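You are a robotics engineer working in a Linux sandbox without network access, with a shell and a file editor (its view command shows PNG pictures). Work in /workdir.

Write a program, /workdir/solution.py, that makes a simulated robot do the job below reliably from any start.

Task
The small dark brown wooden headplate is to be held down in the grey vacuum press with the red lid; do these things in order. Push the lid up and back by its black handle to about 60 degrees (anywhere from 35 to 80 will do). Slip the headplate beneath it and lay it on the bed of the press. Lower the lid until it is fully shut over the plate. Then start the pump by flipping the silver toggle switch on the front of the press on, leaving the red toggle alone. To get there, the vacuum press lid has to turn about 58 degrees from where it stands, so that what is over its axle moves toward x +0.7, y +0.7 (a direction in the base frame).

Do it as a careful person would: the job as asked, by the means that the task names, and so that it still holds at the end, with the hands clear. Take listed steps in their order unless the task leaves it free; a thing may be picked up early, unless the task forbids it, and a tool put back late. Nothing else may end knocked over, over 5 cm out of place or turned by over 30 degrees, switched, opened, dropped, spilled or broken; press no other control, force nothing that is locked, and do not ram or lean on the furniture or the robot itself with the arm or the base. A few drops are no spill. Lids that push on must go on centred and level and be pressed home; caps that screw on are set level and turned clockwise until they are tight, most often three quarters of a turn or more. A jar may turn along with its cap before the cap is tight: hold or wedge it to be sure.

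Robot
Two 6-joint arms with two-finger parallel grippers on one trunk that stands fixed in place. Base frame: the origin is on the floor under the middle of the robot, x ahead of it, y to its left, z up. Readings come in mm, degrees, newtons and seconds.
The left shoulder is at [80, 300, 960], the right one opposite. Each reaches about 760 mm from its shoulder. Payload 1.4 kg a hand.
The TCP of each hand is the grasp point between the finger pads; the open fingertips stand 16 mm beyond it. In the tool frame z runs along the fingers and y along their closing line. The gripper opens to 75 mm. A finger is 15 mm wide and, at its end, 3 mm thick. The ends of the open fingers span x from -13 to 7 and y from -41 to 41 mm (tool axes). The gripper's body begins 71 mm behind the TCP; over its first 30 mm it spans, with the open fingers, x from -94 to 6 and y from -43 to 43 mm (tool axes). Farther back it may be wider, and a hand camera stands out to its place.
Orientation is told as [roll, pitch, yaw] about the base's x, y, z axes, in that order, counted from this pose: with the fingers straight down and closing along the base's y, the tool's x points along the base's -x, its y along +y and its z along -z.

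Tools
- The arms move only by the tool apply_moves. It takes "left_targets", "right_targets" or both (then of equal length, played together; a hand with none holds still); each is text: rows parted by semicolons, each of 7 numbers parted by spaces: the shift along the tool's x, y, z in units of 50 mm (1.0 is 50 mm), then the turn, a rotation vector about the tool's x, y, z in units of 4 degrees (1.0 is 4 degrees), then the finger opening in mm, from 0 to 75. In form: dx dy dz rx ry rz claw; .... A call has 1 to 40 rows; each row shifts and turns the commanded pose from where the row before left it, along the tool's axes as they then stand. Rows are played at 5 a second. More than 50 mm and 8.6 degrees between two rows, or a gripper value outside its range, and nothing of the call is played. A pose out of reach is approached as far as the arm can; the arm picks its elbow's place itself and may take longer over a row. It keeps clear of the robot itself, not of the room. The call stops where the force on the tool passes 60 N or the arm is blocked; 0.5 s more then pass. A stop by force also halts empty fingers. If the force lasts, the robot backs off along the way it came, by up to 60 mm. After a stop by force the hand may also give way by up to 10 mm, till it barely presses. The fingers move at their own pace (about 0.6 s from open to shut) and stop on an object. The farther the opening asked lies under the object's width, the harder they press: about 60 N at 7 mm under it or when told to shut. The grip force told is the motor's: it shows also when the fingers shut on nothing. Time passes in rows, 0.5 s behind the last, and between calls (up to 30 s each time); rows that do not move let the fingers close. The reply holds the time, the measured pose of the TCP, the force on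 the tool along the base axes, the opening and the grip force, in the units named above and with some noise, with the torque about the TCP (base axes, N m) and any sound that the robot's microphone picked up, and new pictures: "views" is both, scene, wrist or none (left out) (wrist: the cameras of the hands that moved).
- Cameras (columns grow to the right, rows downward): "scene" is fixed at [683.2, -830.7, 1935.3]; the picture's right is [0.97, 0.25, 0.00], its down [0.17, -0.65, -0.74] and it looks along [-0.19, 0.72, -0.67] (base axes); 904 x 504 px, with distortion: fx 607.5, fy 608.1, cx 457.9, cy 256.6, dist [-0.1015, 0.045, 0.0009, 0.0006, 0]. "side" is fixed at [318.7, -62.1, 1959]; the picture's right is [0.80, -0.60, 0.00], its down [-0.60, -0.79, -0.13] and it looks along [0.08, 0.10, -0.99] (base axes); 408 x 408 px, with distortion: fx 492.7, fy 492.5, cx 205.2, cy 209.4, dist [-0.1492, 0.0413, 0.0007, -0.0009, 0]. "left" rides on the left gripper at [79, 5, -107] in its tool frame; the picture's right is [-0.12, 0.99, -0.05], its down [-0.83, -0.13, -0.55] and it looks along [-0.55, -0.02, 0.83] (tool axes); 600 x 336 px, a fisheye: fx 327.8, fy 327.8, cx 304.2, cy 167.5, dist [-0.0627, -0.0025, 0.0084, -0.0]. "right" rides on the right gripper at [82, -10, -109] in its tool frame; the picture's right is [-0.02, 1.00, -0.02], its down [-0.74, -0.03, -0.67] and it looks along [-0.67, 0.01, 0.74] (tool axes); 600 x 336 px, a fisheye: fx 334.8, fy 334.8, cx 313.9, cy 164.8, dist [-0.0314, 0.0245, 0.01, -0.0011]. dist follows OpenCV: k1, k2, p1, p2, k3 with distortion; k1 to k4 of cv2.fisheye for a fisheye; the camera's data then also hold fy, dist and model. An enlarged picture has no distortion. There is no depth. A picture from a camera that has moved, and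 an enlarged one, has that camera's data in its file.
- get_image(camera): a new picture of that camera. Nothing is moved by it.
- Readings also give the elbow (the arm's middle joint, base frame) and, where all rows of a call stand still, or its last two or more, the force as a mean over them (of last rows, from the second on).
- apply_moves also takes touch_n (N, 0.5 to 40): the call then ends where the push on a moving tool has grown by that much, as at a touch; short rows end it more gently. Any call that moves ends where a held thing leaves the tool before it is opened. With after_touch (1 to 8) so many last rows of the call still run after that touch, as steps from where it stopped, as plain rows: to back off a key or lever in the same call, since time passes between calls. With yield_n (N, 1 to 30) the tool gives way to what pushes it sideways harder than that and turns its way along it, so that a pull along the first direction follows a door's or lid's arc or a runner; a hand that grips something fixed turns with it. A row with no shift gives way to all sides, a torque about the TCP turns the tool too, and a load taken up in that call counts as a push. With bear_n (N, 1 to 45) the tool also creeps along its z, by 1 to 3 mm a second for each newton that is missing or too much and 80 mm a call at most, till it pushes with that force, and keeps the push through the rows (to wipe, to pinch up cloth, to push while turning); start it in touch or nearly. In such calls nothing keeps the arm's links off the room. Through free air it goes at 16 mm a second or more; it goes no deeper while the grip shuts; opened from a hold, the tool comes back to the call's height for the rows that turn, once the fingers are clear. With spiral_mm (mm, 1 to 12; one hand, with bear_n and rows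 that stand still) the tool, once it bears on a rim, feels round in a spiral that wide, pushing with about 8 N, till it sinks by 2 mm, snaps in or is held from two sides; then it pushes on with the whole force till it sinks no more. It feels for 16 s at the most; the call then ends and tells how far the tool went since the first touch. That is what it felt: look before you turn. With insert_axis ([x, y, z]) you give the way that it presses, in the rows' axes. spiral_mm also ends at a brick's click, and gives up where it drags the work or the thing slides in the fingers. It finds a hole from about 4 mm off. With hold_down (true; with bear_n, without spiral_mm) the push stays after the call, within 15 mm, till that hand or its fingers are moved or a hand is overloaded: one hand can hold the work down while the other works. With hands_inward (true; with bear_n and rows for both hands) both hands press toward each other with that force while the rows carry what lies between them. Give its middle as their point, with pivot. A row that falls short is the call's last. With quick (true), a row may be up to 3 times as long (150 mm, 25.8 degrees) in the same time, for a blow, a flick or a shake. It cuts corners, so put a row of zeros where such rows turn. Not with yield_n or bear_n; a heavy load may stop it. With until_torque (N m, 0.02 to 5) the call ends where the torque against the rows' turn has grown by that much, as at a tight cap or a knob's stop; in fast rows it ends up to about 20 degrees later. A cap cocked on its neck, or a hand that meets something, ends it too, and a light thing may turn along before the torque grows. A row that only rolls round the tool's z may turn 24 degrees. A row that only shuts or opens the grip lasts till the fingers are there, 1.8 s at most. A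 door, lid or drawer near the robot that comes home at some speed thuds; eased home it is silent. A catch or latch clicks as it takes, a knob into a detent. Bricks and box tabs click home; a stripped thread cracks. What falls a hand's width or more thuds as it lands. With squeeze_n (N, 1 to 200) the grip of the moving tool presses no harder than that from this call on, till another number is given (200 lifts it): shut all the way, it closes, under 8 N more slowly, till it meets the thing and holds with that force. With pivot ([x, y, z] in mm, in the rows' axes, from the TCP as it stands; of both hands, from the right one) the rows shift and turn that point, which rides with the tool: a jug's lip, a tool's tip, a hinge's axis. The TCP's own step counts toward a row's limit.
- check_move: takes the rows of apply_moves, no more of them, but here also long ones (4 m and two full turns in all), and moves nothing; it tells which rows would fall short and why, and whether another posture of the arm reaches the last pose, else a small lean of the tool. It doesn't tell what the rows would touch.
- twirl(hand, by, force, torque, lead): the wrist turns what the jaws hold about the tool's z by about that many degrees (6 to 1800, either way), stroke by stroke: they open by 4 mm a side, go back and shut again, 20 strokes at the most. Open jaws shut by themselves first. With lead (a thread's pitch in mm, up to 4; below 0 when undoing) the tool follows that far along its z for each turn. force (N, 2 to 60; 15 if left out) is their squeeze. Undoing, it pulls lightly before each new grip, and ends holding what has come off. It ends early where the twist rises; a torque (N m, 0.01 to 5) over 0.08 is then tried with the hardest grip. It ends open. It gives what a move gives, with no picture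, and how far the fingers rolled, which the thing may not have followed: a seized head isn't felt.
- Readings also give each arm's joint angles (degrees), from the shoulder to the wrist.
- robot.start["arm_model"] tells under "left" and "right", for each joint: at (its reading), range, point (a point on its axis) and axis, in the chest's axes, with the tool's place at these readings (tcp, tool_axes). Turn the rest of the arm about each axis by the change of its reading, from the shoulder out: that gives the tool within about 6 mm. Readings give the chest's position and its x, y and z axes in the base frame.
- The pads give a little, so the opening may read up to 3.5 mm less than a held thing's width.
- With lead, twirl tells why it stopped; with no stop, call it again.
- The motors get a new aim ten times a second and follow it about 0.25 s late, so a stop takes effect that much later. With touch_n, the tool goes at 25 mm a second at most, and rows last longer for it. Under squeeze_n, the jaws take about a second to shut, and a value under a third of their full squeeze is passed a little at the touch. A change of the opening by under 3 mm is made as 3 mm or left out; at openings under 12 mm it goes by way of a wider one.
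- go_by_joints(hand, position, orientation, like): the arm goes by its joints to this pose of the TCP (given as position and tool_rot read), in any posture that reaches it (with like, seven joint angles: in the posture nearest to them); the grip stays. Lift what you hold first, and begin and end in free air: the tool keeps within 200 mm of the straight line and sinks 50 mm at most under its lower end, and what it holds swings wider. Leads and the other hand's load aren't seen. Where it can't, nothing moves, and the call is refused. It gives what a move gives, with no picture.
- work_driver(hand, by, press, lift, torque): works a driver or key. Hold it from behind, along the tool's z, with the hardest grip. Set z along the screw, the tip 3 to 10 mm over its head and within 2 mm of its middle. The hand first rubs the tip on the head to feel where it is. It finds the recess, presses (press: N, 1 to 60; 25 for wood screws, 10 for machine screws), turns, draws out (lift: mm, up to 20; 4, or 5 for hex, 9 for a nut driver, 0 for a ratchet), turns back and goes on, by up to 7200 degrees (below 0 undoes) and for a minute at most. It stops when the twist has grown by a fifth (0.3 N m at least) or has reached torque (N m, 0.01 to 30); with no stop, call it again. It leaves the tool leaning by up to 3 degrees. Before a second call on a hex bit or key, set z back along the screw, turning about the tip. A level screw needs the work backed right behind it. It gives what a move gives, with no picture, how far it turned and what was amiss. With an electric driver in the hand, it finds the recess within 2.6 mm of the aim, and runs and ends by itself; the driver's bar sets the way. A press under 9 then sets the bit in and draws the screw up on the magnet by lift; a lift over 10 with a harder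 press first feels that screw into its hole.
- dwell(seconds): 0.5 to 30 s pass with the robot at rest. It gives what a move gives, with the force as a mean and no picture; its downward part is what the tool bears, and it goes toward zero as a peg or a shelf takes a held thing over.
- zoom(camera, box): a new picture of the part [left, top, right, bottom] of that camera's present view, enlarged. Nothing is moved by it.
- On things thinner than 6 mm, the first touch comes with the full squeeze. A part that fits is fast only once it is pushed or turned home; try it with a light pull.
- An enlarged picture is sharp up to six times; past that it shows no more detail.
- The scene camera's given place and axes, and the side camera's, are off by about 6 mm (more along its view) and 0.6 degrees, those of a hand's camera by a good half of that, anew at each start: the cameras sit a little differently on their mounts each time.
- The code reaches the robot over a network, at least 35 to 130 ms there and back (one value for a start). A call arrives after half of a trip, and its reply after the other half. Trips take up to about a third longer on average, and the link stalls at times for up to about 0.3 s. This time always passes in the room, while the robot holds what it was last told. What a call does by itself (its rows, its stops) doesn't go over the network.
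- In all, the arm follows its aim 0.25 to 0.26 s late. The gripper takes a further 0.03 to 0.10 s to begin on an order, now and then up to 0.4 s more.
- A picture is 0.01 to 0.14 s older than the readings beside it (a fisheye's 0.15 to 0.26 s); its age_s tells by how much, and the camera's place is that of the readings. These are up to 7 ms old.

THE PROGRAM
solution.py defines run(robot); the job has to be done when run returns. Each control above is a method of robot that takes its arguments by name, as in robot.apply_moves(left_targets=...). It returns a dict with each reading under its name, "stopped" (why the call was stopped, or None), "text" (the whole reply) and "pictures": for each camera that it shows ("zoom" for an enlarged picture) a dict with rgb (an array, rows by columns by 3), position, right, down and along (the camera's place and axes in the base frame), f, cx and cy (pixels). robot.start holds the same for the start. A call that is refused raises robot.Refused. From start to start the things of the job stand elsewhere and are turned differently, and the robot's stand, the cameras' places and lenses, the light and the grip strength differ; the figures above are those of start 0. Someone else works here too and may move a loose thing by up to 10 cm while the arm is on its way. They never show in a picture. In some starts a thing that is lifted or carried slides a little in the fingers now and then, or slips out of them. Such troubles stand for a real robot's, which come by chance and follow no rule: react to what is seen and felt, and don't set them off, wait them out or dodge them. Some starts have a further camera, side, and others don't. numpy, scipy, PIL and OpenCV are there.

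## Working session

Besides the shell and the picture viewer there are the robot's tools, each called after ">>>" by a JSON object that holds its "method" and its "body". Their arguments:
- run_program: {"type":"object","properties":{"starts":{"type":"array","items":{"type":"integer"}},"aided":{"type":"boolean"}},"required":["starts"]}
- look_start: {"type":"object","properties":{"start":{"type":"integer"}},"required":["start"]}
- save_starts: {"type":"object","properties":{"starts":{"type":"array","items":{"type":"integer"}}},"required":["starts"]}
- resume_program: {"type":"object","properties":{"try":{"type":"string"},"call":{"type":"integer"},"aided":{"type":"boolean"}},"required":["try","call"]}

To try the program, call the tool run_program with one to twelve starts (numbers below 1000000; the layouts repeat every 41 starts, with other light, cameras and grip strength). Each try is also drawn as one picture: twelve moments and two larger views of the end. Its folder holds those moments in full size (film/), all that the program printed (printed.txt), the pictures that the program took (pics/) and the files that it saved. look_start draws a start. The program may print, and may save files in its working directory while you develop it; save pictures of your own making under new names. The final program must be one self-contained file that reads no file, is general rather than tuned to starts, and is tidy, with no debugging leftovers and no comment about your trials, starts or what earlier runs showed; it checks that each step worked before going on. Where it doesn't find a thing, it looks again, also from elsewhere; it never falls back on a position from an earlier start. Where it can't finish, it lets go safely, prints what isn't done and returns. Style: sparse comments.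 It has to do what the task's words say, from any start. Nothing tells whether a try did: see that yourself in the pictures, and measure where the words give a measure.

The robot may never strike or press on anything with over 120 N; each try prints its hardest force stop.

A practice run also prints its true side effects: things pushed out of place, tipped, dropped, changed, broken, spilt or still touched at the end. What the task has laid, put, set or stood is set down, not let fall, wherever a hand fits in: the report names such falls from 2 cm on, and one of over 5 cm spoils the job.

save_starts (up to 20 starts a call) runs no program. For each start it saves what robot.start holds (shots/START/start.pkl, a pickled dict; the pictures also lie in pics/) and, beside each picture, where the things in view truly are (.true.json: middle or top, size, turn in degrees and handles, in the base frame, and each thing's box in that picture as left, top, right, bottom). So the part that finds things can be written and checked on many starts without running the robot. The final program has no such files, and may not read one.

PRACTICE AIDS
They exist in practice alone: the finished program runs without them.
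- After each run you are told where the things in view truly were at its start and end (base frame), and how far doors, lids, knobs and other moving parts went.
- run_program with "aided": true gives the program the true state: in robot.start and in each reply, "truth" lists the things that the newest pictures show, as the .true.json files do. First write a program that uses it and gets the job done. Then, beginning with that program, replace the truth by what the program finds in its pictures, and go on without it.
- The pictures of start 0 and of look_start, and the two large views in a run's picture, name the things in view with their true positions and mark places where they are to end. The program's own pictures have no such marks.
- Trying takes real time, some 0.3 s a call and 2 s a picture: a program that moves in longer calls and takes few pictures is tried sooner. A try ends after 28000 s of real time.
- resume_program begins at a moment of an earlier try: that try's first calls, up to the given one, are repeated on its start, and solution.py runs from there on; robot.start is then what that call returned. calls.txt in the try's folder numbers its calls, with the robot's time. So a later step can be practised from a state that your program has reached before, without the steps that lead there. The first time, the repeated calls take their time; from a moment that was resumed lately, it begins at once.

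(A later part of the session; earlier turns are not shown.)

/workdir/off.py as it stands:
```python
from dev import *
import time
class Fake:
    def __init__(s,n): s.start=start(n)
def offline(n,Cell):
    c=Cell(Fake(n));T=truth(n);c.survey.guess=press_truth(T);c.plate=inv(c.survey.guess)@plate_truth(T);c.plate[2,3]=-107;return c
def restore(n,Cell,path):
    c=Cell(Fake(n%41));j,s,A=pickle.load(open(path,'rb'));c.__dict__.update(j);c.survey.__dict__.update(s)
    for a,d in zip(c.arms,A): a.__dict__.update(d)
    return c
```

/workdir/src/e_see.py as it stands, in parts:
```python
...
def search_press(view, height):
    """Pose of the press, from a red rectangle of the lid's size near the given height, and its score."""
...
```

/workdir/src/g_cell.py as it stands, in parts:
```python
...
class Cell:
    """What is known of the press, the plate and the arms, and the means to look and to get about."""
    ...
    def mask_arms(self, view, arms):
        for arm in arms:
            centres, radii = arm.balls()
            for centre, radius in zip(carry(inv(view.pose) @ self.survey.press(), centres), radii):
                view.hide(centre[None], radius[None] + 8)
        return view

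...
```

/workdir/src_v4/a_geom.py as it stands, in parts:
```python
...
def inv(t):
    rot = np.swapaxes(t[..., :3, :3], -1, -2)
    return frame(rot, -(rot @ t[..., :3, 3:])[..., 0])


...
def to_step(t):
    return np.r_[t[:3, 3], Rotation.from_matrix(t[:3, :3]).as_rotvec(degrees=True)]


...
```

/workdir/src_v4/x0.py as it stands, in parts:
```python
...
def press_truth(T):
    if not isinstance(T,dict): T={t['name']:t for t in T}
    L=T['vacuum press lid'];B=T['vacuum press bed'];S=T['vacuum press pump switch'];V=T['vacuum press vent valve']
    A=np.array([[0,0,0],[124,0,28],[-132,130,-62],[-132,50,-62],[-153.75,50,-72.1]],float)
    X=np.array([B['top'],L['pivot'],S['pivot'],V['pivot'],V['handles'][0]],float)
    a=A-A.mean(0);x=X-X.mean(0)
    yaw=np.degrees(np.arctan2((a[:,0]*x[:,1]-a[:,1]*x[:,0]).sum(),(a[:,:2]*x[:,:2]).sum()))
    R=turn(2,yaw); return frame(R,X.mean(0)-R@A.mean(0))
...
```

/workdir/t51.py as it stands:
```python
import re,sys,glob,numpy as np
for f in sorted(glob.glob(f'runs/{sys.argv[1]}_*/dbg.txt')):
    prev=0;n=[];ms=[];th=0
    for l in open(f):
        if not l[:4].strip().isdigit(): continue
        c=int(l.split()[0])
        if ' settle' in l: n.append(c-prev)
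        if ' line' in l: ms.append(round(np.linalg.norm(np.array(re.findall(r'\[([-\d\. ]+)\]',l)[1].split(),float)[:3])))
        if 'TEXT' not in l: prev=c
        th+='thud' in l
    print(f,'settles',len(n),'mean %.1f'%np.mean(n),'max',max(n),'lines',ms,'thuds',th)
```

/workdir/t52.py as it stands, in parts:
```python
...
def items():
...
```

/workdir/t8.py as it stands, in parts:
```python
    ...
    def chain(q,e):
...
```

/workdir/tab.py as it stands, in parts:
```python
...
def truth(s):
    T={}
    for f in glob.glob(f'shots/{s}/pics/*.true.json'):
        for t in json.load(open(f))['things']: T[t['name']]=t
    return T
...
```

```bash
cd /workdir && cat > t15.py <<'EOF'
from off import *
from g_cell import *
from multiprocessing import Pool
import os
def work(s):
    c=Cell(Fake(s));P=press_truth(truth(s));o=[s]
    for cam,v in c.cameras.items():
        sc,G=search_press(c.mask_arms(v,c.arms),c.arms[0].chain.base[2])
        o+=[cam,round(sc),None if G is None else to_step(inv(P)@G)[[0,1,2,5]].round(0)]
    return o
if __name__=='__main__':
    for o in Pool(2).map(work,[int(a) for a in sys.argv[1:]] or sorted(int(d) for d in os.listdir('shots'))): print(*o)
EOF
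export OMP_NUM_THREADS=1; time python t15.py
```

```text
0 side 147 [ 5.  3. -4.  0.] scene 178 [ 6.  8. -6. -0.]
1 side 121 [ 2. -3. -9. -1.] scene 134 [ 5.  1. -3.  0.]
2 side 71 [-1. 10. -5.  0.] scene 239 [-13.  19.  -7.   1.]
3 side 115 [  6. -10.  -7.   0.] scene 206 [ 5. -1. -9.  0.]
4 side 145 [-2. -1. -9. -0.] scene 90 [  1. -13.  -5.  -0.]
5 side 68 [ 7.  2. -4. -0.] scene 125 [ 12. -11.  -8.   1.]
6 side 59 [ -4.  -5. -12.  -0.] scene 125 [15.  6. -4. -0.]
7 side 114 [12. -4. -4.  0.] scene 186 [ 3.  1. -4.  0.]
8 side 59 [-8. -2. -6. -0.] scene 210 [-9.  7.  5.  1.]
9 side 69 [ 2.  4. -6. -0.] scene 85 [ -5. -19.  -6.  -0.]
10 side 69 [ -3. -13.  -5.   0.] scene 100 [10. -5. -4.  0.]
11 side 104 [ -3.   0. -13.   0.] scene 98 [ -5. -13.  -5.  -0.]
12 side 65 [-1. -1. -3. -0.] scene 102 [ 22.  -1. -10.   1.]
13 side 86 [ 0.  2. -8. -0.] scene 126 [13. -8. -8.  0.]
14 side 112 [ 3.  4. -9. -0.] scene 89 [ 5. -9.  2. -0.]
15 side 131 [ -8. -10.  -3.  -0.] scene 140 [-8. 12. -9.  0.]
16 side 69 [  6. -12.   1.   0.] scene 68 [ -0. -10.   2.   0.]
17 side 109 [ 9.  3. -1.  0.] scene 116 [  7. -15.  -3.   1.]
18 side 84 [ 6. -3. -8. -0.] scene 92 [ 3. -9. -9. -0.]
19 side 72 [ 1. -5. -2.  0.] scene 50 [-10. -18.  -7.  -0.]
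20 side 61 [11. -0.  4.  0.] scene 107 [-3. -3. -7.  0.]
21 side 98 [ 1. -0. -7.  0.] scene 105 [ -3.  -5. -13.  -0.]
22 side 59 [  9.   1. -12.  -0.] scene 114 [10. -7.  0. -0.]
23 side 128 [10.  5. -9.  0.] scene 111 [14.  2. -2. -0.]
24 side 116 [  8.   1. -12.  -0.] scene 154 [13. 10. -7.  0.]
25 side 136 [-5.  5. -5.  0.] scene 135 [10. -3.  1.  0.]
26 side 108 [ -3.  -8. -13.   0.] scene 99 [ 15. -16.   7.   0.]
27 side 126 [ 4.  1. -7. -0.] scene 153 [ -7.  -8. -21.  -1.]
28 side 90 [-5. -8. -2. -0.] scene 137 [18. -8. -1.  0.]
29 side 111 [  2.  -3. -10.  -0.] scene 158 [ 7. -1.  3. -0.]
real	0m45.770s
user	1m23.676s
sys	0m1.051s
```

>>> {"method": "run_program", "body": {"starts": [11,19,42,45,51,58], "aided": true}}

```text
start 11: the program ran to its end; ended at 506 s after 260 calls; force stops 0; side effects: none; picture: runs/025_start11/film.png
truly, at the start (base frame, mm): vacuum press lid middle [625.0, -308.0, 1014.0], turned to -0.0 degrees (shut 0.0, open 95.0); walnut headplate middle [500.0, -50.0, 876.0], turned -76.0 degrees; vacuum press bed top [627.0, -308.0, 983.0], turned -84.0 degrees; vacuum press pump switch middle [466.0, -194.0, 914.0], turned to -0.0 degrees (shut 0.0, open 50.0); vacuum press vent valve middle [474.0, -273.0, 914.0], turned to -0.0 degrees (shut 0.0, open 50.0)
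truly, at the end (base frame, mm): vacuum press lid middle [625.0, -308.0, 1014.0], turned to 0.0 degrees (shut 0.0, open 95.0); walnut headplate middle [629.0, -309.0, 990.0], turned 6.0 degrees; vacuum press bed top [627.0, -308.0, 983.0], turned -84.0 degrees; vacuum press pump switch middle [466.0, -194.0, 929.0], turned to 50.0 degrees (shut 0.0, open 50.0); vacuum press vent valve middle [474.0, -273.0, 914.0], turned to -0.0 degrees (shut 0.0, open 50.0); vacuum press diaphragm middle [627.0, -308.0, 999.0], slid to 8.5 (shut 0.0, open 20.0)
truly, parts that move: vacuum press lid turns from 0 (shut) to 95 (open) degrees: -0 at the start, -0 to 52.3 on the way, 0 at the end; vacuum press pump switch turns from 0 (shut) to 50 (open) degrees: -0 at the start, -0 to 50 on the way, 50 at the end; vacuum press vent valve turns from 0 (shut) to 50 (open) degrees: -0 at the start, -0 to -0 on the way, -0 at the end; vacuum press diaphragm slides from 0 (shut) to 20 (open) mm: -0 at the start, -0 to 8.5 on the way, 8.5 at the end
Trying again: the headplate slipped.
Done: the headplate is in the shut press and the pump is on.

start 19: the program ran to its end; ended at 439 s after 228 calls; force stops 0; side effects: none; picture: runs/025_start19/film.png
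truly, at the start (base frame, mm): vacuum press lid middle [630.0, 84.0, 1005.0], turned to -0.0 degrees (shut 0.0, open 95.0); walnut headplate middle [479.0, 308.0, 867.0], turned 77.0 degrees; vacuum press bed top [631.0, 85.0, 974.0], turned -50.0 degrees; vacuum press pump switch middle [435.0, 90.0, 905.0], turned to -0.0 degrees (shut 0.0, open 50.0); vacuum press vent valve middle [486.0, 29.0, 905.0], turned to -0.0 degrees (shut 0.0, open 50.0); vacuum press diaphragm middle [631.0, 85.0, 999.0], slid to -0.0 (shut 0.0, open 20.0); maple headplate middle [749.0, 411.0, 867.0], turned 159.0 degrees
truly, at the end (base frame, mm): vacuum press lid middle [630.0, 84.0, 1005.0], turned to 0.0 degrees (shut 0.0, open 95.0); walnut headplate middle [635.0, 83.0, 981.0], turned 30.0 degrees; vacuum press bed top [631.0, 85.0, 974.0], turned -50.0 degrees; vacuum press pump switch middle [435.0, 90.0, 920.0], turned to 50.0 degrees (shut 0.0, open 50.0); vacuum press vent valve middle [486.0, 29.0, 905.0], turned to -0.0 degrees (shut 0.0, open 50.0)
truly, parts that move: vacuum press lid turns from 0 (shut) to 95 (open) degrees: -0 at the start, -0 to 53 on the way, 0 at the end; vacuum press pump switch turns from 0 (shut) to 50 (open) degrees: -0 at the start, -0 to 50 on the way, 50 at the end; vacuum press vent valve turns from 0 (shut) to 50 (open) degrees: -0 at the start, -0 to -0 on the way, -0 at the end; vacuum press diaphragm slides from 0 (shut) to 20 (open) mm: -0 at the start, -0 to 8.5 on the way, 8.5 at the end
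Trying again: the headplate is not seen where it was.
Done: the headplate is in the shut press and the pump is on.

start 42: the program ran to its end; ended at 400 s after 224 calls; force stops 0; side effects: none; picture: runs/025_start42/film.png
truly, at the start (base frame, mm): vacuum press lid middle [697.0, 204.0, 998.0], turned to -0.0 degrees (shut 0.0, open 95.0); walnut headplate middle [538.0, 396.0, 860.0], turned 56.0 degrees; vacuum press bed top [698.0, 205.0, 967.0], turned -47.0 degrees; vacuum press pump switch middle [501.0, 199.0, 898.0], turned to -0.0 degrees (shut 0.0, open 50.0); vacuum press vent valve middle [556.0, 141.0, 898.0], turned to -0.0 degrees (shut 0.0, open 50.0); vacuum press diaphragm middle [698.0, 205.0, 991.0], slid to -0.0 (shut 0.0, open 20.0)
truly, at the end (base frame, mm): vacuum press lid middle [697.0, 204.0, 998.0], turned to 0.0 degrees (shut 0.0, open 95.0); walnut headplate middle [692.0, 220.0, 974.0], turned 34.0 degrees; vacuum press bed top [698.0, 205.0, 967.0], turned -47.0 degrees; vacuum press pump switch middle [501.0, 199.0, 912.0], turned to 50.0 degrees (shut 0.0, open 50.0); vacuum press vent valve middle [556.0, 141.0, 898.0], turned to -0.0 degrees (shut 0.0, open 50.0)
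truly, parts that move: vacuum press lid turns from 0 (shut) to 95 (open) degrees: -0 at the start, -0 to 50.7 on the way, 0 at the end; vacuum press pump switch turns from 0 (shut) to 50 (open) degrees: -0 at the start, -0 to 50 on the way, 50 at the end; vacuum press vent valve turns from 0 (shut) to 50 (open) degrees: -0 at the start, -0 to -0 on the way, -0 at the end; vacuum press diaphragm slides from 0 (shut) to 20 (open) mm: -0 at the start, -0 to 8.5 on the way, 8.5 at the end
Done: the headplate is in the shut press and the pump is on.

start 45: the program ran to its end; ended at 581 s after 307 calls; force stops 0; side effects: none; picture: runs/025_start45/film.png
truly, at the start (base frame, mm): vacuum press lid middle [768.0, 1.0, 1001.0], turned to -0.0 degrees (shut 0.0, open 95.0); walnut headplate middle [668.0, 274.0, 863.0], turned -62.0 degrees; vacuum press bed top [770.0, 2.0, 970.0], turned -51.0 degrees; vacuum press pump switch middle [573.0, 10.0, 901.0], turned to -0.0 degrees (shut 0.0, open 50.0); vacuum press vent valve middle [624.0, -52.0, 901.0], turned to -0.0 degrees (shut 0.0, open 50.0)
truly, at the end (base frame, mm): vacuum press lid middle [768.0, 1.0, 1001.0], turned to 0.0 degrees (shut 0.0, open 95.0); walnut headplate middle [744.0, 21.0, 977.0], turned 29.0 degrees; vacuum press bed top [770.0, 2.0, 970.0], turned -51.0 degrees; vacuum press pump switch middle [573.0, 10.0, 915.0], turned to 50.0 degrees (shut 0.0, open 50.0)
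truly, parts that move: vacuum press lid turns from 0 (shut) to 95 (open) degrees: -0 at the start, -0 to 40.4 on the way, 0 at the end; vacuum press pump switch turns from 0 (shut) to 50 (open) degrees: -0 at the start, -0 to 50 on the way, 50 at the end; vacuum press vent valve turns from 0 (shut) to 50 (open) degrees: -0 at the start, -0 to -0 on the way, -0 at the end; vacuum press diaphragm slides from 0 (shut) to 20 (open) mm: -0 at the start, -0 to -0 on the way, -0 at the end
Done: the headplate is in the shut press and the pump is on.

start 51: the program ran to its end; ended at 488 s after 262 calls; force stops 0; side effects: none; picture: runs/025_start51/film.png
truly, at the start (base frame, mm): vacuum press lid middle [595.0, -380.0, 1012.0], turned to -0.0 degrees (shut 0.0, open 95.0); walnut headplate middle [639.0, -130.0, 874.0], turned 179.0 degrees; vacuum press bed top [597.0, -381.0, 981.0], turned -97.0 degrees; vacuum press pump switch middle [465.0, -235.0, 912.0], turned to -0.0 degrees (shut 0.0, open 50.0); vacuum press vent valve middle [456.0, -314.0, 912.0], turned to -0.0 degrees (shut 0.0, open 50.0)
truly, at the end (base frame, mm): vacuum press lid middle [595.0, -380.0, 1012.0], turned to 0.0 degrees (shut 0.0, open 95.0); walnut headplate middle [592.0, -383.0, 988.0], turned 174.0 degrees; vacuum press bed top [597.0, -381.0, 981.0], turned -97.0 degrees; vacuum press pump switch middle [465.0, -235.0, 927.0], turned to 50.0 degrees (shut 0.0, open 50.0); vacuum press vent valve middle [456.0, -314.0, 912.0], turned to -0.0 degrees (shut 0.0, open 50.0)
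truly, parts that move: vacuum press lid turns from 0 (shut) to 95 (open) degrees: -0 at the start, -0 to 53.5 on the way, 0 at the end; vacuum press pump switch turns from 0 (shut) to 50 (open) degrees: -0 at the start, -0 to 50 on the way, 50 at the end; vacuum press vent valve turns from 0 (shut) to 50 (open) degrees: -0 at the start, -0 to -0 on the way, -0 at the end; vacuum press diaphragm slides from 0 (shut) to 20 (open) mm: -0 at the start, -0 to -0 on the way, -0 at the end
Trying again: the right hand is held up.
Trying again: the headplate slipped.
Done: the headplate is in the shut press and the pump is on.

start 58: the program ran to its end; ended at 451 s after 243 calls; force stops 0; side effects: none; picture: runs/025_start58/film.png
truly, at the start (base frame, mm): vacuum press lid middle [607.0, -342.0, 1006.0], turned to -0.0 degrees (shut 0.0, open 95.0); walnut headplate middle [615.0, -66.0, 868.0], turned -113.0 degrees; vacuum press bed top [608.0, -342.0, 975.0], turned -92.0 degrees; vacuum press pump switch middle [465.0, -207.0, 906.0], turned to -0.0 degrees (shut 0.0, open 50.0); vacuum press vent valve middle [462.0, -287.0, 906.0], turned to -0.0 degrees (shut 0.0, open 50.0)
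truly, at the end (base frame, mm): vacuum press lid middle [607.0, -342.0, 1006.0], turned to 0.0 degrees (shut 0.0, open 95.0); walnut headplate middle [599.0, -341.0, 982.0], turned 180.0 degrees; vacuum press bed top [608.0, -342.0, 975.0], turned -92.0 degrees; vacuum press pump switch middle [465.0, -207.0, 920.0], turned to 50.0 degrees (shut 0.0, open 50.0); vacuum press vent valve middle [462.0, -287.0, 906.0], turned to -0.0 degrees (shut 0.0, open 50.0)
truly, parts that move: vacuum press lid turns from 0 (shut) to 95 (open) degrees: -0 at the start, -0 to 55.7 on the way, 0 at the end; vacuum press pump switch turns from 0 (shut) to 50 (open) degrees: -0 at the start, -0 to 50 on the way, 50 at the end; vacuum press vent valve turns from 0 (shut) to 50 (open) degrees: -0 at the start, -0 to -0 on the way, -0 at the end; vacuum press diaphragm slides from 0 (shut) to 20 (open) mm: -0 at the start, -0 to -0 on the way, -0 at the end
Done: the headplate is in the shut press and the pump is on.
```

```bash
cd /workdir && python t51.py 025; for s in 51 19 11; do echo == $s; for n in $(grep BACK_OFF runs/025_start$s/dbg.txt | head -n -1| awk '{print $1}'); do W=150 ./lg 025 $s $((n-9)) 14; echo; done; done
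```

```text
runs/025_start11/dbg.txt settles 27 mean 1.9 max 6 lines [4, 3, 9, 1] thuds 0
runs/025_start19/dbg.txt settles 24 mean 1.3 max 3 lines [1, 3, 5, 3] thuds 0
runs/025_start42/dbg.txt settles 23 mean 1.5 max 6 lines [3, 2, 4, 5] thuds 0
runs/025_start45/dbg.txt settles 29 mean 2.7 max 8 lines [2, 3, 11, 3, 5, 3] thuds 1
runs/025_start51/dbg.txt settles 23 mean 2.3 max 7 lines [2, 7, 8, 4] thuds 2
runs/025_start58/dbg.txt settles 19 mean 1.7 max 5 lines [1, 4, 5, 1] thuds 1
== 51
145 275.1 !! the right hand is held up [-25.4 -6.8 -10. -0.3 -2.3 1.3]
145 275.1 BACK_OFF cpu 55 [lid 53.5 sw -0 pl [67.6 263.4 -32.] -173]
145 275.1 LOAD_PLATE cpu 55 [lid 53.5 sw -0 pl [67.6 263.4 -32.] -173]
146 275.1 look scene lid 53.4/0.4 [lid 53.5 sw -0 pl [67.6 263.4 -32.] -173]
150 278.8 load [1.2 -0.1 0.5 0.4 -0.5 0.1] [70.2 255.9 -38.5] [lid 53.5 sw -0 pl [67.6 263.4 -32.] -173]
151 286.9 TEXT ['heard: thud', 'stopped in row 33 (right hand): the held thing left the tool; ']
151 286.9 !! the headplate slipped 
151 286.9 BACK_OFF cpu 56 [lid 53.5 sw -0 pl [-55.5 320.1 -107.] -154]
151 286.9 LOAD_PLATE cpu 56 [lid 53.5 sw -0 pl [-55.5 320.1 -107.] -154]
152 286.9 look scene lid 53.4/0.4 [lid 53.5 sw -0 pl [-55.5 320.1 -107.] -154]
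154 295.8 travel right [-356.5 39.1 100.] [-0. -31. 105. 75. 0. -0.] [lid 53.5 sw -0 pl [-55.5 320.1 -107.] -154]
155 295.8 look scene lid 53.4/0.4 [lid 53.5 sw -0 pl [-55.5 320.1 -107.] -154]
155 295.8 plate True (([-56.6, 320.1, -107.]), 25.9) [lid 53.5 sw -0 pl [-55.5 320.1 -107.] -154]
155 295.8 plan (0.9, 'right', ([-37.9, 0. , 12.4]), ([0.7, 0. , -0.7]), None, (None,))

145 275.1 !! the right hand is held up [-25.4 -6.8 -10. -0.3 -2.3 1.3]
145 275.1 BACK_OFF cpu 55 [lid 53.5 sw -0 pl [67.6 263.4 -32.] -173]
145 275.1 LOAD_PLATE cpu 55 [lid 53.5 sw -0 pl [67.6 263.4 -32.] -173]
146 275.1 look scene lid 53.4/0.4 [lid 53.5 sw -0 pl [67.6 263.4 -32.] -173]
150 278.8 load [1.2 -0.1 0.5 0.4 -0.5 0.1] [70.2 255.9 -38.5] [lid 53.5 sw -0 pl [67.6 263.4 -32.] -173]
151 286.9 TEXT ['heard: thud', 'stopped in row 33 (right hand): the held thing left the tool; ']
151 286.9 !! the headplate slipped 
151 286.9 BACK_OFF cpu 56 [lid 53.5 sw -0 pl [-55.5 320.1 -107.] -154]
151 286.9 LOAD_PLATE cpu 56 [lid 53.5 sw -0 pl [-55.5 320.1 -107.] -154]
152 286.9 look scene lid 53.4/0.4 [lid 53.5 sw -0 pl [-55.5 320.1 -107.] -154]
154 295.8 travel right [-356.5 39.1 100.] [-0. -31. 105. 75. 0. -0.] [lid 53.5 sw -0 pl [-55.5 320.1 -107.] -154]
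155 295.8 look scene lid 53.4/0.4 [lid 53.5 sw -0 pl [-55.5 320.1 -107.] -154]
155 295.8 plate True (([-56.6, 320.1, -107.]), 25.9) [lid 53.5 sw -0 pl [-55.5 320.1 -107.] -154]
155 295.8 plan (0.9, 'right', ([-37.9, 0. , 12.4]), ([0.7, 0. , -0.7]), None, (None,))

== 19
 62 106.7 look scene lid 53.1/0.4 [lid 52.9 sw -0 pl [25.3 269.3 -107.] 37]
 62 106.7 LOAD_PLATE cpu 6 [lid 52.9 sw -0 pl [25.3 269.3 -107.] 37]
 63 106.7 look scene lid 53.1/0.4 [lid 52.9 sw -0 pl [25.3 269.3 -107.] 37]
 65 118.2 travel left [-153. 410.9 108.8] [-0. -30. 105. 75. -0. -0.] [lid 52.9 sw -0 pl [25.3 269.3 -107.] 37]
 66 118.2 look scene lid 53.1/0.4 [lid 52.9 sw -0 pl [25.3 269.3 -107.] 37]
 66 118.2 plate True (([24.8, 270.2, -107.]), 36.9) [lid 52.9 sw -0 pl [25.3 269.3 -107.] 37]
 66 118.2 plan (6.7, 'left', ([-0. , 0. , 12.5]), ([0., 0., -1.]), (([-75., 278., -107.]), 7), (None,))
 67 137.9 travel left [23.3 272. -50.1] [7. 36. 69. 75. -0. -70.] [lid 52.9 sw -0 pl [-41.4 276.6 -107.] 37]
 68 140.2 grip (75.0,) 75.0
 69 141.0 settle [24.8 270.2 -50.5] miss [-0.1 -1.9 -0.6 0.5 0.3 -0.1]
 71 142.1 look left lid 53.1/0.4 ('jump', ([0. , -1.3, -0.1]), ([-0. , 0.1, 0. , -0.6, -1.8, -1.1])) [lid 52.9 sw -0 pl [-41.4 276.6 -107.] 37]
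 71 142.1 BACK_OFF cpu 19 [lid 52.9 sw -0 pl [-41.4 276.6 -107.] 37]
 71 142.1 LOAD_PLATE cpu 19 [lid 52.9 sw -0 pl [-41.4 276.6 -107.] 37]
 72 142.1 look scene lid 53.1/0.4 [lid 52.9 sw -0 pl [-41.4 276.6 -107.] 37]

== 11
117 255.2 look right lid 52.3/0.4 ('jump', ([-4., 5., 3.]), ([0.1, -0.1, -0.6, 1.7, 3.1, -1.5])) [lid 52.2 sw -0 pl [-102.5 275.2 -107.] -7]
117 255.2 plate None (([-102.2, 276.6, -107.]), 173.5) [lid 52.2 sw -0 pl [-102.5 275.2 -107.] -7]
118 257.8 settle [-140.6 281. -73.7] miss [-1.5 0.4 -0.3 -0.4 -0.2 0.1]
120 258.8 look right lid 52.3/0.4 ('jump', ([-1.2, 2.4, 0.1]), ([-0.2, -0.4, -0.9, 1.9, 3.2, -1.7])) [lid 52.2 sw -0 pl [-102.5 275.2 -107.] -7]
120 258.8 plate None (([-102.4, 277. , -107.]), 173.4) [lid 52.2 sw -0 pl [-102.5 275.2 -107.] -7]
121 260.9 settle [-140.7 281.4 -81.7] miss [-0.1 0.2 0. 0.3 0. -0.2]
122 261.9 settle [-140.7 281.4 -95.7] miss [0. 0. -0.1 -0. 0.1 -0.1]
123 264.1 grip (0,) 59.2
124 265.5 out [-142.2 280.5 -58.1] [lid 52.2 sw -0 pl [-104.6 274.4 -70.] -7]
125 267.2 TEXT ['stopped in row 1 (right hand): the held thing left the tool; ']
125 267.2 !! the headplate slipped 
125 267.2 !! the headplate slipped [-2.4 2.5 -1.3 -0.4 -0.2 0.3]
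125 267.2 BACK_OFF cpu 45 [lid 52.2 sw -0 pl [-110.1 279.9 -107.] -13]
125 267.2 LOAD_PLATE cpu 45 [lid 52.2 sw -0 pl [-110.1 279.9 -107.] -13]
```

View /workdir/runs/025_start51/film.png

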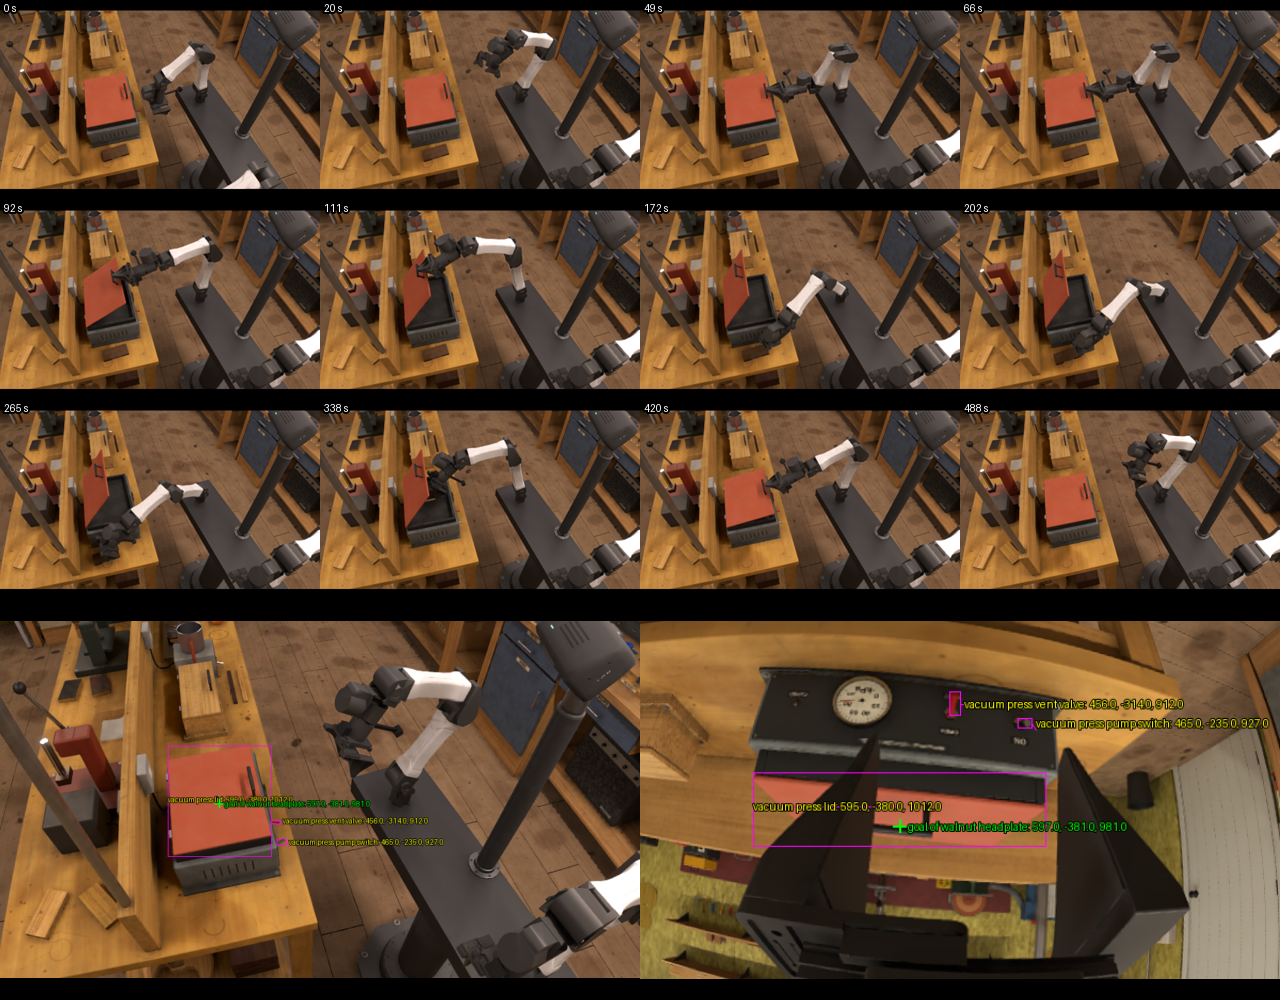

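```bash
cd /workdir && W=190 ./lg 025 51 100 42 | grep -v "^14[6-9]\|^15"; ./lq 025 51 128 146
```

```text
100 206.2 out [-27.3 250.3 -52.7] [lid 53.5 sw -0 pl [61.7 261.7 -107.] -172]
100 206.2 LOAD_PLATE cpu 43 [lid 53.5 sw -0 pl [61.7 261.7 -107.] -172]
101 206.2 look scene lid 53.4/0.4 [lid 53.5 sw -0 pl [61.7 261.7 -107.] -172]
103 218.3 travel right [-341.4 44.5 83.8] [1. -27. 107. 72. 0. 1.] [lid 53.5 sw -0 pl [61.7 261.7 -107.] -172]
104 218.3 look scene lid 53.4/0.4 [lid 53.5 sw -0 pl [61.7 261.7 -107.] -172]
104 218.3 plate True (([61. , 261.9, -107.]), 8.3) [lid 53.5 sw -0 pl [61.7 261.7 -107.] -172]
104 218.3 plan (8.7, 'right', ([-5.9, 0. , 12.4]), ([0.7, 0. , -0.7]), None, (None,))
106 239.5 TEXT ['right hand out of reach, approached as far as the arm can: row 10 (row 10: the arm is stretched; short by 9.0 mm and 0.0 degrees)']
106 239.5 travel right [24.1 279.6 -52.4] [19. 65. 22. 52. 9. 14.] [lid 53.5 sw -0 pl [61.7 261.7 -107.] -172]
107 241.1 grip (75.0,) 75.0
114 247.1 settle [55.1 261. -50.6] miss [1.9 -1.3 3. 0.2 0.4 0.4]
116 248.1 look right lid 53.4/0.4 ('jump', ([-2.1, -1. , -8.5]), ([-0.4, -0.1, -0.1, -4.7, 1.5, -0.8])) [lid 53.5 sw -0 pl [61.7 261.7 -107.] -172]
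116 248.1 plate None (([61.4, 262.3, -107.]), 8.4) [lid 53.5 sw -0 pl [61.7 261.7 -107.] -172]
122 253.9 settle [55.5 261.4 -72.6] miss [0.1 -0.1 0.4 0.2 -0.1 0.3]
124 254.9 look right lid 53.4/0.4 ('jump', ([0. , -0. , 0.1]), ([-0.4, -0.1, -0. , -4.7, 1.4, -0.7])) [lid 53.5 sw -0 pl [61.7 261.7 -107.] -172]
124 254.9 plate None (([59.6, 261.6, -107.]), 8.0) [lid 53.5 sw -0 pl [61.7 261.7 -107.] -172]
129 260.0 settle [53.7 260.8 -80.6] miss [-1.8 -1. -0.6 0. -0.1 0.2]
133 263.3 settle [53.7 260.8 -94.6] miss [-2. 0. -1.3 -0.3 -0.2 -0.2]
134 265.2 grip (0,) 59.1
135 266.6 out [57.9 259.8 -55.8] [lid 53.5 sw -0 pl [63.6 262.9 -68.] -172]
145 275.1 !! the right hand is held up [-25.4 -6.8 -10. -0.3 -2.3 1.3]
145 275.1 BACK_OFF cpu 55 [lid 53.5 sw -0 pl [67.6 263.4 -32.] -173]
145 275.1 LOAD_PLATE cpu 55 [lid 53.5 sw -0 pl [67.6 263.4 -32.] -173]
160 317.5 look right lid 53.4/0.4 ('jump', ([-0. , -0.2, 0.3]), ([-0.4, -0.1, 0. , -4.7, 1.6, -0.6])) [lid 53.5 sw -0 pl [-55.5 320.1 -107.] -154]
160 317.5 plate None (([-57.6, 321.6, -107.]), 25.9) [lid 53.5 sw -0 pl [-55.5 320.1 -107.] -154]
161 319.1 settle [-91.7 305.1 -72.6] miss [-0. -0.5 -1.2 0.2 0.3 -0.]
163 320.2 look right lid 53.4/0.4 ('jump', ([-0.2, 0. , -0.]), ([-0.4, -0.1, 0. , -4.7, 1.6, -0.5])) [lid 53.5 sw -0 pl [-55.5 320.1 -107.] -154]
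163 320.2 plate None (([-57.9, 321.9, -107.]), 25.8) [lid 53.5 sw -0 pl [-55.5 320.1 -107.] -154]
128 q 17.5 64.4 33.2 39.1 10.5 11.5 | lag -2.6 3.2 -4.8 -6.6 1.6 -4.0
129 q 17.4 64.0 34.1 38.8 10.3 11.6 | lag -2.6 3.3 -4.5 -6.7 1.1 -3.8
130 q 17.4 63.2 39.3 34.6 10.0 11.6 | lag -2.6 4.6 -6.3 -5.9 1.3 -4.1
131 q 17.5 63.3 38.7 35.2 10.6 11.5 | lag -2.7 6.2 -8.3 -4.9 1.5 -4.3
132 q 17.4 63.2 39.0 34.6 10.2 11.5 | lag -2.9 7.1 -9.8 -4.0 0.9 -4.3
133 q 17.3 63.9 37.5 35.4 10.0 11.2 | lag -2.9 7.3 -9.8 -4.0 1.4 -4.0
135 q 17.8 68.5 18.6 50.2 10.3 11.5 | lag -2.5 3.4 -2.8 -7.7 1.7 -3.9
136 q 17.8 68.1 17.9 50.7 10.4 11.7 | lag -2.4 -0.8 4.8 -12.1 1.8 -3.8
137 q 17.8 63.5 29.6 44.5 10.4 11.6 | lag -2.4 0.8 -0.0 -9.7 1.9 -3.9
138 q 17.9 64.1 25.5 46.5 10.6 11.7 | lag -2.5 3.1 -1.5 -8.5 1.8 -3.8
139 q 17.6 64.9 27.3 45.7 10.5 11.6 | lag -2.7 3.0 -3.3 -7.6 1.6 -4.0
140 q 17.8 67.5 16.7 50.8 10.4 11.8 | lag -2.4 -1.8 7.2 -13.1 1.5 -4.1
141 q 17.7 63.0 32.4 43.9 10.5 11.3 | lag -2.3 0.2 0.4 -10.2 1.9 -4.0
142 q 18.0 65.8 20.9 48.7 10.5 11.9 | lag -2.5 0.9 3.5 -11.3 1.9 -3.6
143 q 17.9 65.0 29.9 44.7 10.5 11.4 | lag -2.4 2.3 -3.8 -7.8 1.9 -4.1
144 q 17.8 67.6 16.1 51.0 10.5 11.8 | lag -2.5 -0.1 4.0 -11.4 1.8 -3.6
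145 q 17.2 68.1 13.8 52.4 10.1 11.9 | lag -2.5 -4.8 12.8 -16.1 1.3 -3.7
```

```bash
cd /workdir && grep -h -A1 "out of reach" runs/0[12]*/dbg.txt | cut -c1-330 | tail -60; grep -c "out of reach" runs/02*/dbg.txt | grep -v ":0"; sed -n '104,108p' runs/025_start51/calls.txt | cut -c1-400; ./lq 025 51 100 114
```

```text
140 201.5    TEXT ['left hand out of reach, approached as far as the arm can: row 5 (row 5: the arm is stretched; short by 13.0 mm and 1.0 degrees)']
140 201.5     push [0. 0. 0.] at [-42.1  39.9 205.9] off [  5.   -4.4 -21.4] F [-1.7  1.4 -0.3] 5.2  [lid 42.4 sw -0 pl [ 110.2  272.5 -107. ] 69]
--
159 240.8    TEXT ['left hand out of reach, approached as far as the arm can: row 2 (row 2: joint 3 at its end (1 is at the shoulder); short by 5.0 mm and 0.0 degrees)']
161 241.9    fit 24 press 0.94 103 |p| 1.4
--
 55 103.3    TEXT ['left hand out of reach, approached as far as the arm can: row 2 (row 2: joint 3 at its end (1 is at the shoulder); short by 5.0 mm and 0.0 degrees)']
 55 103.3   out [-53.7  18.3 206.9]  [lid 40.4 sw -0 pl [ 110.2  272.5 -107. ] 69]
--
 61 118.5    TEXT ['left hand out of reach, approached as far as the arm can: row 14 (row 14: joint 4 at its end (1 is at the shoulder); short by 9.0 mm and 2.0 degrees)']
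 61 118.5   travel left [-366.6  394.5  127.6] [  1. -17.  91.  84.   0.   5.]  [lid -0.0 sw -0 pl [ 110.2  272.5 -107. ] 69]
--
  3   5.2    TEXT ['left hand out of reach, approached as far as the arm can: row 1 (row 1: joint 4 at its end (1 is at the shoulder); short by 9.0 mm and 0.0 degrees)']
  4   7.3 OPEN_LID cpu 5  [lid -0.0 sw -0 pl [ 124.2  271.2 -107. ] -111]
--
105 188.3    TEXT ['left hand out of reach, approached as far as the arm can: row 5 (row 5: the arm is stretched; short by 12.0 mm and 2.0 degrees)']
105 188.3     push [0. 0. 2.] at [-35.4  22.1 204.2] off [ 0.6 -4.1 -4. ] F [-2.5  0.2  1. ] 5.6  [lid 42.2 sw -0 pl [ 110.2  272.5 -107. ] 69]
--
 64 118.9    TEXT ["right hand out of reach, approached as far as the arm can: row 1 (row 1: the arm can't take that pose from this posture; short by 0.0 mm and 4.0 degrees)"]
 64 118.9   grip (16.2,) 16.3
 65 119.7    TEXT ["right hand out of reach, approached as far as the arm can: row 1 (row 1: the arm can't take that pose from this posture; short by 10.0 mm and 0.0 degrees)"]
 65 119.7   out [ 15.5  -0.7 253.4]  [lid 53.5 sw -0 pl [  14.2  254.4 -107. ] -175]
--
106 239.5    TEXT ['right hand out of reach, approached as far as the arm can: row 10 (row 10: the arm is stretched; short by 9.0 mm and 0.0 degrees)']
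106 239.5   travel right [ 24.1 279.6 -52.4] [19. 65. 22. 52.  9. 14.]  [lid 53.5 sw -0 pl [  61.7  261.7 -107. ] -172]
runs/025_start51/dbg.txt:3
104 218.3 s zoom
105 236.9 s apply_moves
106 239.5 s apply_moves
107 241.1 s apply_moves
108 242.4 s apply_moves
100 q 23.1 54.9 41.7 54.4 20.8 1.7 | lag 1.1 -7.7 6.2 -2.3 1.9 -0.5
103 q -1.4 -22.3 104.7 75.0 -2.1 0.8 | lag -0.8 -4.1 -0.8 2.8 -0.6 -1.0
106 q 19.7 68.8 14.5 60.2 7.2 14.6 | lag -2.2 -2.4 9.2 -13.3 3.2 -3.3
108 q 18.1 60.8 33.9 43.6 10.5 12.4 | lag -3.0 1.8 0.9 -9.7 2.1 -4.1
109 q 17.6 63.7 29.4 44.5 10.1 11.7 | lag -2.9 5.0 -5.1 -6.3 1.4 -4.2
110 q 17.7 64.8 27.1 45.3 10.1 11.8 | lag -2.6 6.1 -8.2 -4.3 1.3 -4.2
111 q 17.7 65.9 23.1 47.8 10.0 11.6 | lag -2.8 5.9 -7.1 -4.8 1.4 -4.2
112 q 17.8 66.3 23.6 48.0 10.1 11.8 | lag -2.8 5.9 -7.6 -4.9 1.6 -4.0
113 q 17.3 66.7 21.2 48.1 9.9 11.5 | lag -2.8 4.5 -5.2 -6.1 1.6 -3.9
114 q 17.6 66.9 22.3 48.4 10.2 12.1 | lag -2.3 3.1 -2.7 -7.2 1.9 -3.8
```

```bash
cd /workdir && W=190 ./lg 025 51 58 48 | grep -v "^10[1-9]\|^11"; ./lq 025 51 56 100
```

```text
 58 104.4 push [5.7 0. -1.6] at [-19.3 -1.6 222.9] off [-0.9 -0.6 -1.1] F [-13.2 1.7 -2.] 8.5 [lid 45.9 sw -0 pl [14.2 254.4 -107.] -175]
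 59 107.6 push [5.6 0. -1.9] at [-9.2 -1.6 229.4] off [-0.7 -0.6 -0.8] F [-11.4 2. -0.6] 8.5 [lid 48.8 sw -0 pl [14.2 254.4 -107.] -175]
 60 111.4 push [5.5 0. -2.2] at [0.5 -1.4 235.1] off [-1.7 -0.4 -1.3] F [-10.6 0.9 -1.2] 8.5 [lid 51.6 sw -0 pl [14.2 254.4 -107.] -175]
 61 114.1 push [5.8 0. -2.2] at [7.8 -1.5 236.9] off [0.8 -0.5 -1.9] F [-10.7 0.5 -0.9] 8.5 [lid 52.9 sw -0 pl [14.2 254.4 -107.] -175]
 62 116.1 push [5.7 0. -2.2] at [9.9 -1.2 237.8] off [0.8 -0.2 -0.9] F [-12.3 1.6 -2.4] 8.5 [lid 53.4 sw -0 pl [14.2 254.4 -107.] -175]
 63 117.3 push [0. 0. 2.] at [10.1 -1.5 239.] off [0.2 -0.2 1.3] F [-12.5 0.7 -10.9] 8.5 [lid 53.4 sw -0 pl [14.2 254.4 -107.] -175]
 64 118.9 TEXT ["right hand out of reach, approached as far as the arm can: row 1 (row 1: the arm can't take that pose from this posture; short by 0.0 mm and 4.0 degrees)"]
 64 118.9 grip (16.2,) 16.3
 65 119.7 TEXT ["right hand out of reach, approached as far as the arm can: row 1 (row 1: the arm can't take that pose from this posture; short by 10.0 mm and 0.0 degrees)"]
 65 119.7 out [15.5 -0.7 253.4] [lid 53.5 sw -0 pl [14.2 254.4 -107.] -175]
 67 120.7 look right lid 53.6/0.4 ('jump', ([-3.8, -2.1, 2.4]), ([-0.3, -0.6, -0. , -4.1, 0.7, -0.8])) [lid 53.5 sw -0 pl [14.2 254.4 -107.] -175]
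 67 120.7 OPEN_LID cpu 6 [lid 53.5 sw -0 pl [14.2 254.4 -107.] -175]
 68 120.7 look scene lid 53.4/0.4 [lid 53.5 sw -0 pl [14.2 254.4 -107.] -175]
 68 120.7 LOAD_PLATE cpu 7 [lid 53.5 sw -0 pl [14.2 254.4 -107.] -175]
 69 120.7 look scene lid 53.4/0.4 [lid 53.5 sw -0 pl [14.2 254.4 -107.] -175]
 71 132.1 travel right [-340.8 44.6 83.4] [0. -27. 107. 73. -0. 1.] [lid 53.5 sw -0 pl [14.2 254.4 -107.] -175]
 72 132.1 look scene lid 53.4/0.4 [lid 53.5 sw -0 pl [14.2 254.4 -107.] -175]
 72 132.1 plate True (([13.6, 254.9, -107.]), 5.0) [lid 53.5 sw -0 pl [14.2 254.4 -107.] -175]
 72 132.1 plan (18.4, 'right', ([-86. , -18.3, 14.3]), ([0.6, -0.1, -0.8]), (([56.7, 268. , -107.]), 5), (([49.7, 15.2, 0.]),))
 73 163.4 grip (0,) 0.0
 74 172.0 travel right [-63.5 229.2 -91.2] [24. 41. 74. 34. 21. 1.] [lid 53.5 sw -0 pl [14.2 254.4 -107.] -175]
 76 174.0 settle [-70.5 229.2 -60.7] miss [1.2 0.2 -0.2 -0.1 0.2 0.2]
 78 175.0 look right lid 53.4/0.4 ('jump', ([-2.2, 1.9, 1.6]), ([-0.2, -0.3, -0.1, -4.6, 1.5, -1.])) [lid 53.5 sw -0 pl [14.2 254.4 -107.] -175]
 78 175.0 plate None (([13. , 254.1, -107.]), 4.9) [lid 53.5 sw -0 pl [14.2 254.4 -107.] -175]
 80 177.6 settle [-71.2 228.6 -70.7] miss [-1.8 -1.1 -0. 0.1 -0.1 0.2]
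 82 178.6 look right lid 53.4/0.4 ('jump', ([-0.1, 2. , 0.6]), ([-0.3, -0.4, -0.1, -4.8, 1.6, -1.])) [lid 53.5 sw -0 pl [14.2 254.4 -107.] -175]
 82 178.6 plate None (([14., 254., -107.]), 4.7) [lid 53.5 sw -0 pl [14.2 254.4 -107.] -175]
 85 182.0 settle [-70.3 228.7 -78.7] miss [0.4 -1.1 -0. 0. -0. -0.2]
 86 183.4 line [-70.3 228.7 -92.7] miss [-4.3 0.4 -5.2 -0.1 -0.3 0.3] [lid 53.5 sw -0 pl [14.2 254.4 -107.] -175]
 87 184.2 push [-0. -0. -1.] at [-73.1 230. -93.4] off [-2.9 1.2 -0.7] F [-0. -0.5 1.5] 0.0 [lid 53.5 sw -0 pl [14.2 254.4 -107.] -175]
 88 185.1 push [0. 0. -1.] at [-73.3 229.7 -96.3] off [-3.8 0.7 -3.2] F [-2.5 -3.1 -0.4] 0.0 [lid 53.5 sw -0 pl [14.2 254.4 -107.] -175]
 89 186.5 push [0.6 0.2 -1.] at [-71.3 231.6 -95.5] off [-1. 2.8 -0.7] F [1.5 -0.4 1.9] 0.0 [lid 53.5 sw -0 pl [14.2 254.4 -107.] -175]
 90 188.1 push [0.5 0.1 -1.] at [-70.5 230.8 -96.7] off [-3.6 1.1 -1.5] F [-5.9 -2.9 -0.1] 0.0 [lid 53.5 sw -0 pl [14.2 254.4 -107.] -175]
 91 189.7 push [1.1 0.3 -1.] at [-67.9 233. -96.3] off [-0.1 3.5 -0.3] F [-8.1 -5.1 0.2] 0.0 [lid 53.5 sw -0 pl [14.2 254.4 -107.] -175]
 92 191.8 push [0.9 0.3 -1.] at [-64.2 233.5 -96.7] off [-1.6 2.5 -0.6] F [-4.4 -1.7 -0.] 0.0 [lid 53.5 sw -0 pl [17.2 254.8 -107.] -175]
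 93 193.6 push [0.9 0.3 -1.] at [-59.1 236.1 -96.8] off [-2.3 3.3 -0.4] F [-6.5 -2.4 1.] 0.0 [lid 53.5 sw -0 pl [22.2 255.3 -107.] -174]
 94 195.8 push [1.2 0.4 -1.] at [-45. 241.7 -96.4] off [1.6 5.8 0.2] F [-7.4 -4.1 -0.2] 0.0 [lid 53.5 sw -0 pl [37. 258. -107.] -173]
 95 198.5 push [0.6 0.2 -1.] at [-33.1 246.9 -97.4] off [-1.6 6.3 -1.] F [-5.7 -3.1 -0.4] 0.0 [lid 53.5 sw -0 pl [46.9 259.1 -107.] -172]
 96 200.9 push [0.5 0.2 -1.] at [-27.1 249.5 -96.9] off [-3.2 6.6 0.1] F [-8.1 -4.3 -0.1] 0.0 [lid 53.5 sw -0 pl [52.9 259.7 -107.] -172]
 97 202.3 push [0.8 0.2 -1.] at [-24. 249.9 -96.3] off [-1.8 6.6 0.6] F [-6.5 -3.4 -0.3] 0.0 [lid 53.5 sw -0 pl [56.9 260.2 -107.] -172]
 98 203.9 push [0.8 0.2 -1.] at [-21.6 251. -96.4] off [-1.1 7.1 0.3] F [-7.6 -4. 0.5] 0.0 [lid 53.5 sw -0 pl [58.7 261.4 -107.] -172]
 99 204.8 push [0. 0. 0.] at [-20.2 254.9 -93.1] off [1.4 3.9 3.3] F [6.9 3.3 1.4] 0.0 [lid 53.5 sw -0 pl [61.7 261.7 -107.] -172]
100 206.2 out [-27.3 250.3 -52.7] [lid 53.5 sw -0 pl [61.7 261.7 -107.] -172]
100 206.2 LOAD_PLATE cpu 43 [lid 53.5 sw -0 pl [61.7 261.7 -107.] -172]
56 q -5.1 5.9 87.6 20.3 -4.6 -88.5 | lag 0.2 2.1 -0.7 -1.5 -1.1 -0.1
57 q -5.2 9.2 80.3 25.7 -4.7 -88.5 | lag 0.3 2.1 -0.2 -1.7 -1.0 -0.1
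58 q -5.3 13.3 72.0 31.8 -4.8 -88.4 | lag 0.3 2.4 -0.4 -1.1 -0.9 -0.0
59 q -5.4 17.6 63.3 37.6 -5.0 -88.5 | lag 0.4 2.5 -0.2 -0.9 -0.8 0.1
60 q -5.4 23.1 52.2 45.0 -5.0 -88.4 | lag 0.3 2.9 -0.4 -0.8 -0.9 -0.0
61 q -5.4 26.1 46.4 48.6 -5.1 -88.4 | lag 0.4 2.2 0.6 -1.5 -0.8 -0.0
62 q -5.4 27.1 44.1 50.1 -5.1 -88.4 | lag 0.3 2.0 1.4 -2.1 -0.8 0.0
63 q -5.5 27.6 42.7 51.3 -5.3 -88.3 | lag 0.2 -0.6 0.2 -3.7 0.4 -0.2
65 q -5.5 32.4 29.8 59.2 -5.3 -88.2 | lag -0.1 -3.4 -0.8 1.8 -0.6 -0.8
71 q -0.6 -22.7 104.9 74.7 -1.1 0.9 | lag -0.0 -4.2 -0.8 2.6 0.3 -0.6
74 q 22.7 45.1 67.4 40.3 20.2 1.4 | lag 0.7 -4.6 3.8 -0.6 1.4 -0.3
75 q 23.5 39.7 71.8 38.2 21.9 0.5 | lag 1.3 -5.6 2.8 -0.2 2.2 -0.7
76 q 23.6 39.8 70.9 39.5 21.9 1.1 | lag 1.3 -4.9 1.9 0.3 2.2 -0.3
79 q 23.4 40.7 70.8 38.7 21.3 1.1 | lag 0.6 -4.4 3.3 -0.7 1.1 -0.9
80 q 23.0 41.0 70.9 38.6 21.0 1.0 | lag 0.7 -4.3 3.0 -0.6 1.1 -1.0
83 q 22.8 41.7 72.5 37.0 20.8 0.7 | lag 0.7 -4.6 3.1 -0.6 1.4 -0.8
84 q 22.9 41.6 72.6 36.9 21.2 1.3 | lag 0.8 -6.2 3.1 -0.6 1.9 -0.4
85 q 22.8 41.2 72.7 36.8 21.0 0.6 | lag 0.9 -6.1 3.0 -0.5 1.6 -0.8
86 q 23.1 41.7 73.7 35.1 21.1 1.3 | lag 0.9 -4.5 3.8 -1.4 1.6 -0.5
87 q 23.1 42.1 74.3 35.0 21.1 1.3 | lag 0.9 -4.6 3.5 -0.8 1.3 -0.5
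88 q 23.1 42.6 74.1 35.2 21.1 1.3 | lag 0.9 -4.8 3.4 -0.9 1.3 -0.5
89 q 23.1 42.5 74.3 34.3 21.0 1.3 | lag 0.9 -4.8 3.6 -1.1 1.4 -0.5
90 q 23.0 42.9 73.8 34.7 21.0 1.3 | lag 0.9 -4.4 2.8 -1.0 1.4 -0.5
91 q 23.1 43.1 73.7 33.9 21.0 1.4 | lag 0.8 -4.7 3.2 -1.2 1.3 -0.6
92 q 22.9 44.0 72.2 34.4 21.0 1.3 | lag 0.8 -4.3 2.5 -0.6 1.3 -0.7
93 q 22.9 45.5 69.6 35.6 21.1 1.4 | lag 0.7 -4.3 2.5 -0.8 1.1 -0.9
94 q 22.6 49.2 63.0 38.0 20.8 1.3 | lag 0.7 -5.2 4.2 -1.6 1.2 -1.0
95 q 22.6 53.3 55.3 42.1 20.6 1.0 | lag 0.5 -5.1 4.2 -1.4 1.2 -1.0
96 q 22.7 55.4 51.0 44.6 20.7 1.1 | lag 0.4 -5.1 4.6 -2.2 1.2 -1.1
97 q 22.6 56.0 49.7 45.0 20.7 1.1 | lag 0.5 -5.3 4.9 -2.5 1.2 -1.1
98 q 22.7 56.7 48.6 45.3 20.8 1.1 | lag 0.4 -5.4 5.0 -2.3 1.1 -1.1
99 q 23.0 57.4 46.5 46.6 20.9 1.4 | lag 0.8 -5.6 5.1 -1.8 1.6 -0.4
100 q 23.1 54.9 41.7 54.4 20.8 1.7 | lag 1.1 -7.7 6.2 -2.3 1.9 -0.5
```

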